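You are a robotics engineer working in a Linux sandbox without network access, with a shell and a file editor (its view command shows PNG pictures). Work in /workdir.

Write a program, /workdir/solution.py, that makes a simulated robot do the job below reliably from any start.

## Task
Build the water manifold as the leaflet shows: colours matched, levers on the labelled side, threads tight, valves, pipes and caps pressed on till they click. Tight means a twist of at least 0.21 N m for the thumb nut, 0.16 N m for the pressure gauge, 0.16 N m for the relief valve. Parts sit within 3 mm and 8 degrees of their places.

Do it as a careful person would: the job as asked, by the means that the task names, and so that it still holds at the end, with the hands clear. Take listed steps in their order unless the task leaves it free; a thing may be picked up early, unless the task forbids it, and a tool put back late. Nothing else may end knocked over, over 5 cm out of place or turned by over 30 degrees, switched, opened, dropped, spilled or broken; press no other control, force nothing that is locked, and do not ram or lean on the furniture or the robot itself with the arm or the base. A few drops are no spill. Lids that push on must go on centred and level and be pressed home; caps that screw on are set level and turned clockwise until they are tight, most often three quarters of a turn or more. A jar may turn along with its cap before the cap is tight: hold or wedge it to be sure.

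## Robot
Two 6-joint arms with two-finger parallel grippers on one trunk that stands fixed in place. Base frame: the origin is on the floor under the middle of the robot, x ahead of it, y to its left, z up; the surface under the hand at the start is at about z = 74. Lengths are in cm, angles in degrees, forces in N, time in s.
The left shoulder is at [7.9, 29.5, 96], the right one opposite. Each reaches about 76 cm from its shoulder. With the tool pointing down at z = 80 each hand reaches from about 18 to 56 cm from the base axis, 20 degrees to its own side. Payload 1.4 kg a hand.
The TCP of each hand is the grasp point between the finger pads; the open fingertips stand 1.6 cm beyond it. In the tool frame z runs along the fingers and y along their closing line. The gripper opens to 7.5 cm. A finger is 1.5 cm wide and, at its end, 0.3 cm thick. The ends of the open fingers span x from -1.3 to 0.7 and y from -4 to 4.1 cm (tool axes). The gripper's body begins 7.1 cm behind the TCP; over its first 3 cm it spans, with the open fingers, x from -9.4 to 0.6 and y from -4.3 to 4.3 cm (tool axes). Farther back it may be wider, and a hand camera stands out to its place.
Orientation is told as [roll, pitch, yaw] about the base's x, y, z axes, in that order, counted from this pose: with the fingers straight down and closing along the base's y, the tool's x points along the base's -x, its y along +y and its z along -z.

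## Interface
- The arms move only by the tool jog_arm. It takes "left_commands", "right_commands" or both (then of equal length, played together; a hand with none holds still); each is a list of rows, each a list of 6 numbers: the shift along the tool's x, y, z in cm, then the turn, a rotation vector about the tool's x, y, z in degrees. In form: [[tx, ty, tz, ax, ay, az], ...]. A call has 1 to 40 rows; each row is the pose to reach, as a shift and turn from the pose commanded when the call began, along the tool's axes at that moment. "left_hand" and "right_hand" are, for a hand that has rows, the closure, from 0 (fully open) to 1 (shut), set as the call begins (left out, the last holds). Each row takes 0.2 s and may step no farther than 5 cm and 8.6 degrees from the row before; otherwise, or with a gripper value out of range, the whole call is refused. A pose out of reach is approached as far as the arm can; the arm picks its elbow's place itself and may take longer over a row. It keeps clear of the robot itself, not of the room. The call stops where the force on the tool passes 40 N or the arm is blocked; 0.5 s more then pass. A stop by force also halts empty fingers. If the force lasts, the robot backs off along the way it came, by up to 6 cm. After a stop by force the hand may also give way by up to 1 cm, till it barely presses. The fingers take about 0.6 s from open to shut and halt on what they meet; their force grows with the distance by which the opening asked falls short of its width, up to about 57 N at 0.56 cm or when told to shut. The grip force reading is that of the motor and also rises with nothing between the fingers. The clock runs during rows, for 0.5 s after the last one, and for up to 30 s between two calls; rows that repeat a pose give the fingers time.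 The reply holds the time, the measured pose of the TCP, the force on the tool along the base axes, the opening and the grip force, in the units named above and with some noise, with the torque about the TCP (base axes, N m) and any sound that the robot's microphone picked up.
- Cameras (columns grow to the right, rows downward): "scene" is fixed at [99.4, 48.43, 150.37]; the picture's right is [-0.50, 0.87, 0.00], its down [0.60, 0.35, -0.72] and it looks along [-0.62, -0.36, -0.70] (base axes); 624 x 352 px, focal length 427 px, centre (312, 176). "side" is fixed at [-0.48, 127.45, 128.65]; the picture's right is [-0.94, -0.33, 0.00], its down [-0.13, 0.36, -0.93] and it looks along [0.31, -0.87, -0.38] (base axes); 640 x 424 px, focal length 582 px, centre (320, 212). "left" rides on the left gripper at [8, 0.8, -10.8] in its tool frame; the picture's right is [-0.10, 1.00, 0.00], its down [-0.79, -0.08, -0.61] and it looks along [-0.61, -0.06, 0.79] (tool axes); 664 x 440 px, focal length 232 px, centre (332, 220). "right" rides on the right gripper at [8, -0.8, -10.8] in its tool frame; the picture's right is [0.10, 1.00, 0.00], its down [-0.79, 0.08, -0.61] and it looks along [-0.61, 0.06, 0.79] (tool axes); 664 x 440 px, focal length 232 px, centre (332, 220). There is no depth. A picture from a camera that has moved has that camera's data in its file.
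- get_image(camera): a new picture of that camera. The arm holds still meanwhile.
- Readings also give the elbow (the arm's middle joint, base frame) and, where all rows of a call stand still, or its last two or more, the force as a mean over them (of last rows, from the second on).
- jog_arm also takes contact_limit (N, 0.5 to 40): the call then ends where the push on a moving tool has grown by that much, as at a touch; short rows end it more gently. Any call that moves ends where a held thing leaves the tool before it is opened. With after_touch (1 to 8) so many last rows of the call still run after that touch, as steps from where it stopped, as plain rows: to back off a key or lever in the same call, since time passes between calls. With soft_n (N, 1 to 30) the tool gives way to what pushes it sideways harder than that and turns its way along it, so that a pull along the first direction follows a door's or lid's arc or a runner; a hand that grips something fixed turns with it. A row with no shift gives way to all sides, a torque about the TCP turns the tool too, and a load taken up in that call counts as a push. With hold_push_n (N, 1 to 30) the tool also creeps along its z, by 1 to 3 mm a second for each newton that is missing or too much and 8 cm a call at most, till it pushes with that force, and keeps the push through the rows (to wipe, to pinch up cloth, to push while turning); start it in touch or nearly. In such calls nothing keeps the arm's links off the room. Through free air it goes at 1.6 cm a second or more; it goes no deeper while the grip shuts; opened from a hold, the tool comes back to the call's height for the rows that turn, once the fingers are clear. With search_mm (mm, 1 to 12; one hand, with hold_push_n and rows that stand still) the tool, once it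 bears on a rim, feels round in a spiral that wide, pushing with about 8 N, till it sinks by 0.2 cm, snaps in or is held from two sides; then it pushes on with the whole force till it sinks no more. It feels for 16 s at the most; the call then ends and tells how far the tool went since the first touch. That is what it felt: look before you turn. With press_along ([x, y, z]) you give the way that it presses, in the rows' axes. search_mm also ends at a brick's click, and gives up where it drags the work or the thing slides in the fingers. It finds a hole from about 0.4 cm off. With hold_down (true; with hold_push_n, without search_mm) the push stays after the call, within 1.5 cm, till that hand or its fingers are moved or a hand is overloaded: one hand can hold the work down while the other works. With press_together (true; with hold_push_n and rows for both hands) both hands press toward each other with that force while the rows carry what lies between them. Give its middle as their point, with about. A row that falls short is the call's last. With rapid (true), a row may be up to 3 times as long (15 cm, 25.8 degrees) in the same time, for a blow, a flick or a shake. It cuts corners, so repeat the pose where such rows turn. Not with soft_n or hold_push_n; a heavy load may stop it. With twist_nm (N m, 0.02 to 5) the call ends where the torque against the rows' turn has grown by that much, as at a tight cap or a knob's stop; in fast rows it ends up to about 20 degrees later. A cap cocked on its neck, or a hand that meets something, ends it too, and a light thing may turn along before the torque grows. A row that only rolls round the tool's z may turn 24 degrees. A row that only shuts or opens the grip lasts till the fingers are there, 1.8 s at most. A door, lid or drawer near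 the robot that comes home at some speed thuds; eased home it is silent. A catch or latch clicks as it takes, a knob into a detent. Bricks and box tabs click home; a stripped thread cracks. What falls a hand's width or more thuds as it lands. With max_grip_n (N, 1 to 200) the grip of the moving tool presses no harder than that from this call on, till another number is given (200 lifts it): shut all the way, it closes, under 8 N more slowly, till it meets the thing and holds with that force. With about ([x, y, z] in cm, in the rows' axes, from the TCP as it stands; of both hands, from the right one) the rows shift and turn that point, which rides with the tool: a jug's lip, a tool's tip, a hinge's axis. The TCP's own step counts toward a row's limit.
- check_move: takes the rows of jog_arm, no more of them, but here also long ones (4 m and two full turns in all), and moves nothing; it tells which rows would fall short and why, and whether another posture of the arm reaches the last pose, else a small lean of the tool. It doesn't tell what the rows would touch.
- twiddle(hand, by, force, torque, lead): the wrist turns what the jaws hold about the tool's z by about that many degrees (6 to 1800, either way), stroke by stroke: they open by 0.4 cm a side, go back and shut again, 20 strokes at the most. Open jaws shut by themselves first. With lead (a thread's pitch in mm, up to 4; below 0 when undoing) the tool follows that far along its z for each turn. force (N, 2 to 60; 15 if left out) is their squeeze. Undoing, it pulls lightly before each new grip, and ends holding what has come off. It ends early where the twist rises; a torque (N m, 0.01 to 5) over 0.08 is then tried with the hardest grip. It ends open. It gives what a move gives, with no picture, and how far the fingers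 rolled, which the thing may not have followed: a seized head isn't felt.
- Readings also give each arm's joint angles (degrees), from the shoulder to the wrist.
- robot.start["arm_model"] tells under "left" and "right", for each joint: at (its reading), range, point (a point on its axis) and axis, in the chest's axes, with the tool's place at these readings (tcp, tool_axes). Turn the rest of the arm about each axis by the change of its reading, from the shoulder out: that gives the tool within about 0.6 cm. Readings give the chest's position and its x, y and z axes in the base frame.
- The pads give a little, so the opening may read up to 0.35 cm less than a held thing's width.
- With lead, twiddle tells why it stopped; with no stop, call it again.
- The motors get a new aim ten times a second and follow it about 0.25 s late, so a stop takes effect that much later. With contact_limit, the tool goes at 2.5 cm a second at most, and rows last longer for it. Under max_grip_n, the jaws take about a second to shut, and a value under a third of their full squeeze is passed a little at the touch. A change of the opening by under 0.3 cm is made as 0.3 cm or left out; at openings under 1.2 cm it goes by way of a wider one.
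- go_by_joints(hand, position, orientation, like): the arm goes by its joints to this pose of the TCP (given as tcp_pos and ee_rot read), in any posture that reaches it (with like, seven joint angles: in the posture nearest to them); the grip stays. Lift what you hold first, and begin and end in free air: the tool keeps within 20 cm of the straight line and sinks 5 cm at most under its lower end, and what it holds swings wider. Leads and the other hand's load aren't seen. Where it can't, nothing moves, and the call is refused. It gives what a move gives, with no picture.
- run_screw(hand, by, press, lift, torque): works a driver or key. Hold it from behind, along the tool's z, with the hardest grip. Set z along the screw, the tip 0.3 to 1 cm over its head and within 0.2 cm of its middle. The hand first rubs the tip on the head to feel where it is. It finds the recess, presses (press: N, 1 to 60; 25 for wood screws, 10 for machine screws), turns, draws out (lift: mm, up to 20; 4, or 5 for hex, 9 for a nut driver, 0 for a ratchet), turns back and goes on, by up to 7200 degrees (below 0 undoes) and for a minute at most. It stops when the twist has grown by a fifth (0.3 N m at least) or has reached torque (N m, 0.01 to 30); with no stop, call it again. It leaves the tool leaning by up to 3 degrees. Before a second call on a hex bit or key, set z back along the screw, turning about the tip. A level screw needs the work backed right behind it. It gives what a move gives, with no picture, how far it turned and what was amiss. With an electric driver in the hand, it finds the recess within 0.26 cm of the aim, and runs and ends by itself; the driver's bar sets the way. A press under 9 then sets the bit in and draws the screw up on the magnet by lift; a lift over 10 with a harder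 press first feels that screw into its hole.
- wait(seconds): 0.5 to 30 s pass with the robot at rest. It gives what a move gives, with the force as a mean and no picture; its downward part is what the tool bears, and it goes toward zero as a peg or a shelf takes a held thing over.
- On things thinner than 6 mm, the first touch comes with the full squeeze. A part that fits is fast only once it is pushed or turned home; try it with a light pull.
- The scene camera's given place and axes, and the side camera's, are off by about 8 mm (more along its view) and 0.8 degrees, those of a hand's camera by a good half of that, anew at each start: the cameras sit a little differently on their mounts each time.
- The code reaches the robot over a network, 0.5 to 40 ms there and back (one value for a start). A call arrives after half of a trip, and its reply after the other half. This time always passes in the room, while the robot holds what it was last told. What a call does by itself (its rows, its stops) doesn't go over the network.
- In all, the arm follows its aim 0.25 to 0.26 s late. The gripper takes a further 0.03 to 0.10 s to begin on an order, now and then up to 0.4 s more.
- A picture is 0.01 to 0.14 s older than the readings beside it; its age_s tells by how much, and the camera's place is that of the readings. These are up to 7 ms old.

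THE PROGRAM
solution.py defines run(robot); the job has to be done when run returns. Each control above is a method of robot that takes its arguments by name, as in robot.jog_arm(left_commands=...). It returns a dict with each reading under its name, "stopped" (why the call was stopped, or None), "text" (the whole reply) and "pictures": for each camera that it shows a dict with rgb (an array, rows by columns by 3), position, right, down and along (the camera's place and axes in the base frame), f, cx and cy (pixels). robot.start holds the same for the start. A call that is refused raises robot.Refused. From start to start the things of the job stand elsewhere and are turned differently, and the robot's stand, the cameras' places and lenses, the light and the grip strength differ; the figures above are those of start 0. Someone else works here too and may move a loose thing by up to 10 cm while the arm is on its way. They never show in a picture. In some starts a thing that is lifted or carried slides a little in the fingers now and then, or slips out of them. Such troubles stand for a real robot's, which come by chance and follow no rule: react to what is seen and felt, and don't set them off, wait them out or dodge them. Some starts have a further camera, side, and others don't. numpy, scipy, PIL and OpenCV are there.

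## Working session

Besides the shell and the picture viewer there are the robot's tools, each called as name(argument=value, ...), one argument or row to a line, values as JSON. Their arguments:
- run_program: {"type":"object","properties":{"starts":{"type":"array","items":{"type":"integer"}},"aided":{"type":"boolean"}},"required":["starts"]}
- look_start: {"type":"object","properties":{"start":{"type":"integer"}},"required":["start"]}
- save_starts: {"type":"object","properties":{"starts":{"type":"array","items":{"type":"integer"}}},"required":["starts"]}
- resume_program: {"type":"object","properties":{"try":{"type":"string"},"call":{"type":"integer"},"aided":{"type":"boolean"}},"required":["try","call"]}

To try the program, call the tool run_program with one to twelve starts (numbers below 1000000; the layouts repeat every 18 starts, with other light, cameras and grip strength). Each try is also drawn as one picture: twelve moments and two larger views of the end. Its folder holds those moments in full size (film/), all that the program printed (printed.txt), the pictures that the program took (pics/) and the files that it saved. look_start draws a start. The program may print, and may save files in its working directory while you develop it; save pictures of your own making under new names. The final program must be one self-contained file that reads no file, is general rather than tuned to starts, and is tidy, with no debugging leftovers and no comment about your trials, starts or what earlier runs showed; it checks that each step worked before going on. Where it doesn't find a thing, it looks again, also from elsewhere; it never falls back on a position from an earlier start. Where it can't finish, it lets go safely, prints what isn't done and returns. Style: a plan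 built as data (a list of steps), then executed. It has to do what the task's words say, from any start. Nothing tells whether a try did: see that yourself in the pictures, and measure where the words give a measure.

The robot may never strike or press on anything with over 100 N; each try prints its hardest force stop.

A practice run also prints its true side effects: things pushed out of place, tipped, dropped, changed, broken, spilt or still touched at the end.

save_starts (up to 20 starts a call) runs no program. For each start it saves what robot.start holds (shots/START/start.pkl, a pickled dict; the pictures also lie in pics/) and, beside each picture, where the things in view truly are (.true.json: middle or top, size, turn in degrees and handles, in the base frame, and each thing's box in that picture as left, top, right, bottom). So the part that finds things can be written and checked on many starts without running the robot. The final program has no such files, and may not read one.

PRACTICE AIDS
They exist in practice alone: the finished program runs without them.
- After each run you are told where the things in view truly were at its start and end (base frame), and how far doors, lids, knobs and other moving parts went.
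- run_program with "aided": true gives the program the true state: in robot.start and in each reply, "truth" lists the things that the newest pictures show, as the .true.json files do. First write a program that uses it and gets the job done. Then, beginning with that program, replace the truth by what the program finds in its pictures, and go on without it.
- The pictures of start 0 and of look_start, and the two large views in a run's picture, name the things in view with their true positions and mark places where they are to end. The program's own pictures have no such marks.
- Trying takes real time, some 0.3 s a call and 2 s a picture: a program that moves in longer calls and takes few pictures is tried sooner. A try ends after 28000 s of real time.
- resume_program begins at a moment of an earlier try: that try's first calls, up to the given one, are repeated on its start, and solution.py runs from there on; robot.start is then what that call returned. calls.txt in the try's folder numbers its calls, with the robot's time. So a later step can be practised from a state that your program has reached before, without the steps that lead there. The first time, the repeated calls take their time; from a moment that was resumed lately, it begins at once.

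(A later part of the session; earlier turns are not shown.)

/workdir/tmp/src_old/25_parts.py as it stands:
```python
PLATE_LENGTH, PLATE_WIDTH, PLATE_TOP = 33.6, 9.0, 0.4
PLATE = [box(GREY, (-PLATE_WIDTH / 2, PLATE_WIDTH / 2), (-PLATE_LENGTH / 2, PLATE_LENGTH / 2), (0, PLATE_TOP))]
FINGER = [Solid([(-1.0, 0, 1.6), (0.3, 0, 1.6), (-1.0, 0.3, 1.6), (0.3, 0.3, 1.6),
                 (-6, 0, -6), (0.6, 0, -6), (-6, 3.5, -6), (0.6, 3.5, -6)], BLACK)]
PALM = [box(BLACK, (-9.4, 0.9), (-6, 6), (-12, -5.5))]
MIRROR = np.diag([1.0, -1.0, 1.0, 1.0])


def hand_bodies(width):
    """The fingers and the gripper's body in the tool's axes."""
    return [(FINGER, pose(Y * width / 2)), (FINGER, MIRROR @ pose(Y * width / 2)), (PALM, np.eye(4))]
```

```bash
cd /workdir; ls; ls src; wc -l src/*.py
```

```text
__pycache__
ba.py
ba2.py
build.sh
colours.py
data.py
dev.py
ed.py
em.py
em2.py
geo.py
kin.py
lab.py
lagdata.py
pics
py
rec.py
recal.py
resume.txt
runs
shots
show.py
sol.py
solution.py
src
start0
tmp
zs.py
10_geometry.py
20_solids.py
25_parts.py
27_colours.py
30_vision.py
35_detect.py
40_arm.py
45_scene.py
50_motion.py
60_world.py
70_plan.py
80_skills.py
85_joints.py
90_job.py
   131 src/10_geometry.py
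    69 src/20_solids.py
   164 src/25_parts.py
    33 src/27_colours.py
   227 src/30_vision.py
   230 src/35_detect.py
   144 src/40_arm.py
   100 src/45_scene.py
   235 src/50_motion.py
   238 src/60_world.py
   198 src/70_plan.py
   277 src/80_skills.py
   175 src/85_joints.py
   252 src/90_job.py
  2473 total
```

```bash
cd /workdir; cat src/25_parts.py; cat src/70_plan.py
```

```text
# ---------------------------------------------------------------- the things of the job and the hand

@dataclass
class Grip:
    """A place at which the fingers may take a part: their tips pass it by the depth.

    Turns are directions of the closing line in degrees, and the offset moves the place along it.
    An endwise grip closes along the part's axis; its turns are the directions from which the fingers come.
    """
    height: float
    width: float
    depth: float
    turns: tuple = (0,)
    offset: float = 0.0
    cost: float = 0.0
    lean: int = 110
    endwise: bool = False


@dataclass(eq=False)
class Kind:
    """A sort of part. Its z axis points up once it is fitted, and its origin is the middle of its foot."""
    name: str
    solids: list
    grips: list = ()
    rests: list = ()
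    keyed: bool = False

    def __post_init__(self):
        corners = np.vstack([solid.corners for solid in self.solids])
        self.height = corners[:, 2].max()
        self.middle = Z * self.height / 2
        self.reach = np.linalg.norm(corners - self.middle, axis=1).max()
        self.skin = np.vstack([solid.skin(max(0.6, self.reach / 20)) for solid in self.solids])
        rotations = [about(Y, tilt * DEG) @ about(Z, spin * DEG) for tilt, spin in [(0, 0), *self.rests]]
        self.rests = [pose(-turned(rotation, self.middle) * [1, 1, 0] - Z * (corners @ rotation[2]).min(), rotation)
                      for rotation in rotations]
        self.faces = {}

    def face(self, direction):
        """Points that stand for the part as seen along a direction, with their colours, and points just around it."""
        key = tuple(np.round(direction * 8).astype(int))
        if key not in self.faces:
            along = unit(np.array(key, float))
            axes = np.linalg.svd(along[None])[2][1:]
            cell = min(math.sqrt(ConvexHull(self.skin @ axes.T).volume / 90), 0.6)
            ticks = cell * np.arange(-int(self.reach / cell) - 2, int(self.reach / cell) + 3)
            points = self.middle + np.c_[tuple(combinations(ticks, ticks))] @ axes
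            eye = self.middle - 300 * along
            depth, colour = cast([(self.solids, np.eye(4))], eye, unit(points - eye))
            hit = np.isfinite(depth)
            apart, (rows, columns) = ndimage.distance_transform_edt(~hit.reshape(len(ticks), -1), return_indices=True)
            ring, nearest = (apart.ravel() > 1) & (apart.ravel() <= 2), (rows * len(ticks) + columns).ravel()
            points = eye + unit(points - eye) * depth[nearest, None]
            inner, ring = hit & (colour != SHINY), np.flatnonzero(ring & (colour[nearest] != SHINY))[::2]
            points[inner] -= 0.08 * unit((points[inner] - self.middle) @ axes.T @ axes)
            self.faces[key] = (np.vstack([points[inner], points[ring]]), np.r_[colour[inner], colour[nearest[ring]]],
                               inner.sum(), inner.sum() * cell ** 2)
        return self.faces[key]


PLATE_LENGTH, PLATE_WIDTH, PLATE_TOP, STUD_TOP, STUD_SPAN = 33.5, 8.86, 0.8, 5.5, 15.21
TAB, BAR_TOP, PORT_TOP, STUB_TOP, STUB_SPAN = 0.42, 2.8, 4.3, 4.0, 11.28
PORTS = np.array([1.5, 0.5, -0.5, -1.5]) * 4.505
LABELLED = {"blue": BLUE, "red": RED, "white": WHITE, "green": GREEN}

PLATE = [box(GREY, (-PLATE_WIDTH / 2, PLATE_WIDTH / 2), (-PLATE_LENGTH / 2, PLATE_LENGTH / 2),
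             (PLATE_TOP - 0.1, PLATE_TOP))]
STUDS = [lathe(SHINY, (0.78, PLATE_TOP), (0.78, STUD_TOP), sides=12, at=pose(Y * y)) for y in (STUD_SPAN, -STUD_SPAN)]
INLET = pose((0, 11.3, 1.3), about(Y, -90 * DEG))

BAR = Kind("manifold bar", [
    box(SHINY, (-1.24, 1.24), (-12.85, 12.85), (0, BAR_TOP - 0.05)),
    box(BRIGHT, (-1.25, 1.25), (-12.86, 12.86), (BAR_TOP - 0.05, BAR_TOP)),
    box(SHINY, (-1.24, 1.24), (-16.59, 16.59), (0, TAB - 0.03)),
    *[box(BRIGHT, (-1.25, 1.25), (12.86 * k, 16.6 * k), (TAB - 0.03, TAB)) for k in (1, -1)],
    lathe(BRASS, (2.15, 1.25), (2.15, 2.1), sides=6, phase=30 * DEG, at=INLET),
    lathe(BRASS, (1.72, 2.1), (1.72, 3.68), (1.52, 3.78), at=INLET),
    *[lathe(BRASS, (1.08, BAR_TOP), (1.08, STUB_TOP - 0.08), (0.92, STUB_TOP), at=pose(Y * y))
      for y in (STUB_SPAN, -STUB_SPAN)],
    *[lathe(COPPER, (1.47, BAR_TOP), (1.47, PORT_TOP - 0.08), (1.31, PORT_TOP), at=pose(Y * y)) for y in PORTS]],
    [Grip(3.7, 5.97, 0.65, (0, 180), lean=30)], keyed=True)
SPACER = Kind("spacer sleeve", [lathe(BLACK, (2.17, 0), (2.17, 2.2))], [Grip(1.3, 2.17, 0.7)], [(90, 0)])
NUT = Kind("thumb nut", [lathe(BRASS, (2.76, 0.58), (2.76, 1.6), sides=12), lathe(BRASS, (1.6, 0), (1.6, 0.58))],
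           [Grip(1.2, 2.72, 0.45, lean=40)], [(180, 0)])
GAUGE = Kind("pressure gauge", [
    lathe(BLACK, (4.25, 2.4), (4.55, 2.55), (4.55, 4.1), (4.35, 4.4), sides=32),
    lathe(BRIGHT, (4.07, 4.3), (4.07, 4.42), sides=32),
    lathe(BRASS, (2.08, 0), (2.08, 2.4), sides=6)], [Grip(3.4, 4.55, 0.9)], [(180, 0), (60, 0)])
RELIEF = Kind("relief valve", [
    lathe(BRASS, (2.08, 0), (2.08, 1.5), sides=6),
    lathe(BRASS, (2.19, 1.5), (2.19, 3.8)),
    lathe(YELLOW, (2.75, 3.8), (2.75, 5.28), (2.16, 5.58))],
    [Grip(4.5, 2.75, 0.8), Grip(2.79, 5.58, 0.55, cost=2.0, endwise=True)], [(83.6, 0)])
CAP = Kind("test cap", [lathe(BLACK, (2.66, 0), (2.66, 1.84), (2.0, 2.2))], [Grip(1.1, 2.66, 0.65)],
           [(90, 0), (180, 0)])
VALVES = {name: Kind(f"{name} lever valve", [
    lathe(BRASS, (2.34, 0), (2.34, 5.0)),
    box(colour, (-2.25, -1.65), (-0.57, 0.57), (1.39, 4.5))],
    [Grip(3.8, 2.34, 0.9, (0, 180)), Grip(3.6, 3.42, 0.8, (90, 270), -0.54, 0.3),
     Grip(3.2, 3.49, 0.7, (74, 106, 254, 286), -0.57, 0.6),
     Grip(2.5, 5.0, 0.55, range(4, 360, 10), cost=1.5, endwise=True)], [(90, 106), (90, -106)], keyed=True)
    for name, colour in LABELLED.items()}
PIPES = {name: Kind(f"{name} pipe", [
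    lathe(colour, (1.55, 0), (1.55, 5.0)),
    lathe(BRASS, (2.26, 5.0), (2.26, 5.55), sides=6),
    lathe(BRASS, (1.8, 5.55), (1.8, 6.8), (1.6, 6.9))],
    [Grip(6.2, 1.8, 0.5), Grip(3.6, 1.55, 0.45, cost=0.3), Grip(3.45, 6.9, 0.45, cost=2.5, endwise=True)], [(88, 30)])
    for name, colour in LABELLED.items()}
STOCK = {BAR: 1, SPACER: 2, NUT: 2, GAUGE: 1, RELIEF: 1, CAP: 4,
         **{kind: 1 for kind in [*VALVES.values(), *PIPES.values()]}}

TRAY_LENGTH, TRAY_WIDTH, TRAY_FLOOR, TRAY_RIM = 28.0, 25.0, 0.4, 1.25
TRAY = [box(WOOD, (-14, 14), (-12.5, 12.5), (0, TRAY_FLOOR)),
        *[box(WOOD, (13.6 * k, 14 * k), (-12.5, 12.5), (0, TRAY_RIM)) for k in (1, -1)],
        *[box(WOOD, (-14, 14), (12.1 * k, 12.5 * k), (0, TRAY_RIM)) for k in (1, -1)]]
PEG_ROWS = {1: [(8.0, 2.83, 1.25), (8.0, 8.5, 1.25), (-0.9, 6.0, 0.7), (-8.5, 6.0, 0.7)],
            -1: [(8.5, 2.8, 1.0), (8.5, 8.4, 1.0), (-8.0, 5.1, 1.0)]}
PEGS = {side: [lathe(WOOD, (width, 0), (width, TRAY_RIM), sides=10, at=pose((x, y * k, 0)))
               for x, y, width in rows for k in (1, -1)] for side, rows in PEG_ROWS.items()}
BEAM_FRONT = 16.3
TRUNK = [box(BLACK, (-8, BEAM_FRONT), (-42.5, 42.5), (78, 85.9)), box(BLACK, (-8, 1), (-4, 4), (85, 150)),
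         *[lathe(BLACK, (11, 85), (11, 102), sides=10, at=pose((6, y, 0))) for y in (30, -30)]]
LEAFLET_WIDTH, LEAFLET_HEIGHT, LEAFLET_SLOPE = 42.6, 27.0, 0.5
UNSEEN = [box(WOOD, (0, 90), (-80, 80), (TABLE, TABLE + 7))]

OPEN, FINGERTIP, PAD_MIDDLE = 7.5, 1.62, -0.25


def finger(front, backs):
    """A finger's pieces from its tip on, given where its front edge is and where its back edge is at each cut."""
    cuts = list(zip((FINGERTIP, -1.12, -3.8, -5.2, -6.4), backs, (0.25, 0.75, 1.85, 2.5, 3.0), (0.25, 0.4, 0.8, 1.2, 1.5)))
    return [Solid([corner for z, back, front_y, back_y in pair
                   for corner in [(front, 0, z), (front, front_y, z), (back, 0, z), (back, back_y, z)]], BLACK)
            for pair in zip(cuts, cuts[1:])]


FINGER = finger(0.55, (-0.56, -2.98, -6.0, -9.4, -9.4))
FINGER_ROOM = finger(0.65, (-0.72, -4.0, -7.3, -9.4, -9.4))
PALM = [box(BLACK, (-9.4, 0.7), (-4.8, 4.8), (-9.0, -6.4))]
MIRROR = np.diag([1.0, -1.0, 1.0, 1.0])


def hand_bodies(width):
    """The fingers and the gripper's body in the tool's axes."""
    return [(FINGER, pose(Y * width / 2)), (FINGER, MIRROR @ pose(Y * width / 2)), (PALM, np.eye(4))]


def balls(points, radius):
    return np.c_[points, np.full(len(points), radius)]


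FINGER_BALLS = np.vstack([balls(solid.skin(spacing), radius) for solid, spacing, radius
                          in zip(FINGER_ROOM, (0.45, 0.8, 1.2, 1.2), (0.0, 0.15, 0.3, 0.3))])
BODY_BALLS = np.vstack([balls(PALM[0].skin(1.6), 0.5), balls([(-4.4, 0, z) for z in (-11, -14, -17)], 3.8),
                        balls([(x, 0, -11.7) for x in (0, 2, 4, 6)], 1.5), balls([(8.7, 0, -11.6)], 3.4)])


def hand_balls(width):
    """Balls that cover the hand, as rows of place and radius in the tool's axes."""
    finger = FINGER_BALLS + [0, width / 2, 0, 0]
    return np.vstack([finger, finger * [1, -1, 1, 1], BODY_BALLS])


# ---------------------------------------------------------------- choosing arms, grasps and stops on the way

LOWEST = hand_balls(4.0)[ConvexHull(hand_balls(4.0)[:, :3]).vertices]


@dataclass(eq=False)
class Grasp:
    """A pose of the tool in a part's axes, with the opening on the part and the one that clears it."""
    frame: np.ndarray
    width: float
    span: float
    cost: float


@functools.cache
def grasps_of(kind):
    """The grasps in which nothing but the finger pads touches the part."""
    found, skin = [], np.vstack([solid.skin(0.25) for solid in kind.solids])
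    skin = skin if kind.keyed else np.vstack([skin, apply(SPINS[2], skin)])
    for grip in kind.grips:
        leans = [0] if grip.endwise else range(-grip.lean, grip.lean + 1, 5)
        for spin, lean, roll in itertools.product(grip.turns, leans, (90, -90) if grip.endwise else [0]):
            frame = tool_pose((0, 0, grip.height), spin * DEG, lean * DEG, roll * DEG)
            sideways = frame[:3, 1] * np.sign(frame[0, 1]) * grip.offset
            frame = shifted(frame, sideways - frame[:3, 2] * (FINGERTIP - grip.depth) - frame[:3, 0] * PAD_MIDDLE)
            points = apply(inverse(frame), skin)
            points[:, 1] = abs(points[:, 1])
            beyond = points[points[:, 1] > grip.width / 2 + 0.06] - Y * grip.width / 2
            if all((solid.distance(beyond + shift * X) > 0).all() for solid in FINGER_ROOM for shift in (-0.2, 0.2)):
                found.append(Grasp(frame, grip.width, grip.width if kind is BAR else 2 * points[:, 1].max(), grip.cost))
    return found


def stances(kind, frame):
    """All poses in which a part looks the same as in this one."""
    return frame[..., None, :, :] @ (SPINS[:1] if kind.keyed else SPINS)


def reach_costs(arm, tools, rises):
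    """About what it costs the arm to stand at these heights over each pose; infinite where it cannot."""
    costs = np.full(tools.shape[:-2], np.inf, np.float32)
    likely = (abs(tools[..., 2, 1]) < 0.2) & (tools[..., 2, 2] < 0.2)
    lowest = (tools[likely][:, 2, :3] @ LOWEST[:, :3].T - LOWEST[:, 3]).min(-1) + tools[likely][:, 2, 3]
    likely[likely] = lowest > TABLE + 0.1
    if likely.any():
        tools = tools[likely]
        usual = arm.solve(arm.calibration.foot @ tool_pose((42, 12 * arm.sign, 79), pitch=-15 * DEG))
        links = inverse(arm.calibration.arm_error(usual)) @ tools @ inverse(arm.link_to_tool)
        joints = np.array([arm.chain.backward(shifted(links, rise * Z)) for rise in rises])
        margin = arm.chain.margin(joints).min(0)
        costs[likely] = np.where(margin > 3.5 * DEG, 2 * np.exp(-margin / (5 * DEG))
                                 + leaning(tools) ** 2 + 6 * abs(tools[:, 2, 1])
                                 + 0.08 * np.nan_to_num(joints[0, :, 5]) ** 2, np.inf)
    return costs


def room(arm, tool, width, obstacles, rise):
    """The hand's least gap on the way straight up from a pose; below zero if it touches there or cannot reach."""
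    joints = arm.solve(shifted(tool, [0 * Z, rise * Z]))
    if arm.chain.margin(joints).min() < 3 * DEG:
        return -1.0
    spheres = arm.balls_at(joints[0], width)
    if obstacles.gap(spheres, 0.1) < 0.08:
        return -1.0
    return obstacles.gap(np.vstack([spheres + [0, 0, up, 0] for up in np.arange(0.7, rise + 0.7, 0.8)]), 1.0)


@dataclass
class Carry:
    """One carry of a part. The poses are the part's, turned as the grasp needs it."""
    arm: Arm
    grasp: Grasp
    start: np.ndarray
    end: np.ndarray
    final: bool


def free_spots(arms, scene, part):
    """A few places on the bare table at which a part may be set down: before the plate, and near each arm."""
    spots = apply(scene.plate, np.c_[tuple(combinations(np.arange(-20, 10, 1.5), np.arange(-54, 55, 1.5), [0]))])
    spots[:, 2] = scene.floor(spots)
    obstacles, radius = scene.obstacles(part), part.kind.reach + 1.2
    ring = turned(about(Z, np.arange(16) * math.pi / 8), X * radius)
    around = np.vstack([balls(np.vstack([ring, ring * 0.65, ring * 0.3]) + 0.7 * Z, 0.3), [[0, 0, radius + 2, radius]]])
    wishes = [apply(scene.plate, (x, y, 0)) for x, y in [(-11, 0), (-11, 9), (-11, -9), (-16, 0)]]
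    wishes += [apply(arm.calibration.foot, (x, y * arm.sign, TABLE)) for arm in arms for x, y in [(30, 8), (38, 30)]]
    chosen = []
    for wish in wishes:
        for spot in spots[np.argsort(np.linalg.norm(spots - wish, axis=1))[:150]]:
            if all(size(spot - other) > 3.5 for other in chosen) and obstacles.gap(around + [*spot, 0], 0.4) > 0.3:
                chosen.append(spot)
                break
    return chosen


def free_stops(arms, scene, part):
    """Poses in which a part may be set down on its way."""
    kind = part.kind
    if kind is BAR:
        return [part.frame]
    frames = [pose(rotation=about(Z, yaw * DEG)) @ rest for rest in kind.rests
              for yaw in (range(0, 360, 20) if kind.keyed or abs(rest[2, 2]) < 0.99 else [0])]
    return [shifted(frame, spot) for spot in free_spots(arms, scene, part) for frame in frames]


def topples(kind, frames):
    """What it costs that a part might fall over from a stop."""
    return 2.0 * (frames[..., 2, 2] > 0.9) * (kind in PIPES.values())


def plan_stop(arms, scene, arm):
    """Where the arm can set down the part that it holds, as it holds it."""
    part, obstacles = arm.held, scene.obstacles(arm.held)
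    poses = stances(part.kind, np.array(free_stops(arms, scene, part))).reshape(-1, 4, 4)
    tools = poses @ inverse(arm.hold)
    costs = reach_costs(arm, tools, [0, 5]) + topples(part.kind, poses)
    for k in np.argsort(costs)[:min(np.isfinite(costs).sum(), 200)]:
        if room(arm, tools[k], min(arm.width + 1, OPEN), obstacles, 5.0) > 0.2:
            return poses[k]
    raise Trouble(f"the {arm.side} arm finds no place to set the {part.kind.name} down")


def plan_carry(arms, scene, part, goal, joint, shunned):
    """The first carry on the cheapest way that brings a part to its goal, by way of stops on the table if need be.

    At the goal the hand needs the room and the strength that the joint asks. Grasps like the shunned carries' cost more.
    """
    kind, obstacles, rise, stroke = part.kind, scene.obstacles(part), joint.rise + 1.5, joint.spins
    grasps = grasps_of(kind)
    frames, extra = np.array([grasp.frame for grasp in grasps]), np.float32([grasp.cost for grasp in grasps])

    def priced(poses, rises):
        tools = stances(kind, np.array(poses))[:, None] @ frames[:, None]
        return np.stack([reach_costs(arm, tools, rises) + extra[:, None] / 2 for arm in arms], 1)

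    poses = [part.frame, goal]
    costs = np.vstack([priced([part.frame], [0, 5]), priced([goal], [0, 3 if part.mounted else rise])])
    costs[1] = np.mean([np.roll(costs[1], -k, -1) for k in range(stroke + 1)], 0) * 2
    costs[1] += [np.nan_to_num(joint.strain(arm, stances(kind, goal) @ frames[:, None], goal[:3, 3])) for arm in arms]
    for carry in shunned:
        for node, frame in enumerate((carry.start, carry.end)):
            tools = stances(kind, poses[node]) @ frames[:, None]
            alike = np.einsum("...ij,ij", tools[..., :3, :3], (frame @ carry.grasp.frame)[:3, :3]) > 2.8
            costs[node, arms.index(carry.arm)] += 0.8 * alike
    checked = set()

    def holds(node, side, grasp):
        """Puts the hand's room into a grasp's cost at a place. Gives whether the cost stays as it was."""
        entry = (node, side, grasp, costs[node, side, grasp].argmin())
        if entry in checked:
            return True
        checked.add(entry)
        tools = stances(kind, poses[node])[(entry[3] + np.arange(stroke + 1 if node == 1 else 1)) % 24] @ frames[grasp]
        width, gap = min(grasps[grasp].span + (0.5 if node == 1 else 0.8), OPEN), 1.0
        for tool, height in zip(tools, [rise if node == 1 else 5.0] + [0.5] * stroke):
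            gap = min(gap, room(arms[side], tool, width, obstacles, height)) if gap > 0 else gap
        costs[entry] += np.inf if gap < 0.08 else 2 * (1 - gap) ** 2
        return gap >= 1

    for hops, limit in [(1, np.inf)] if part.mounted else [(1, 5.0), (5, np.inf)]:
        if hops > 1:
            poses += free_stops(arms, scene, part)
            costs = np.vstack([costs, *[priced([stop], [2.5]) + np.float32(topples(kind, stop)) for stop in poses[2:]]])
        least = costs.min(-1).reshape(len(poses), -1)
        for _ in range(4000):
            total, way = cheapest_way(least, hops)
            if not total < limit:
                break
            entries = [(node, *divmod(link, len(grasps))) for a, link, b in way for node in (a, b)]
            if all([holds(*entry) for entry in entries]):
                (_, side, grasp), (node, _, _) = entries[:2]
                start, end = (stances(kind, poses[k])[costs[k, side, grasp].argmin()] for k in (0, node))
                return Carry(arms[side], grasps[grasp], start, end, node == 1)
            for node, side, grasp in entries:
                least[node, side * len(grasps) + grasp] = costs[node, side, grasp].min()
        log_plan(costs, hops, len(checked))
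    raise Trouble(f"no arm can bring the {kind.name} to its place")


def cheapest_way(costs, hops):
    """The cheapest chain of (place, grasp, place) from place 0 to place 1, given each grasp's cost at each place."""
    reached, trail, best = np.r_[0.0, np.full(len(costs) - 1, np.inf)], [], (np.inf, [])
    while len(trail) < hops and reached.min() < best[0]:
        taken = reached[:, None] + costs
        put = taken.min(0) + costs
        trail.append((taken.argmin(0), put.argmin(1)))
        reached = put.min(1)
        if reached[1] < best[0]:
            way, node = [], 1
            for sources, links in trail[::-1]:
                way.insert(0, (sources[links[node]], links[node], node))
                node = way[0][0]
            best = (reached[1], way)
        reached[:2] = np.inf
        reached += 3.0
    return best
```

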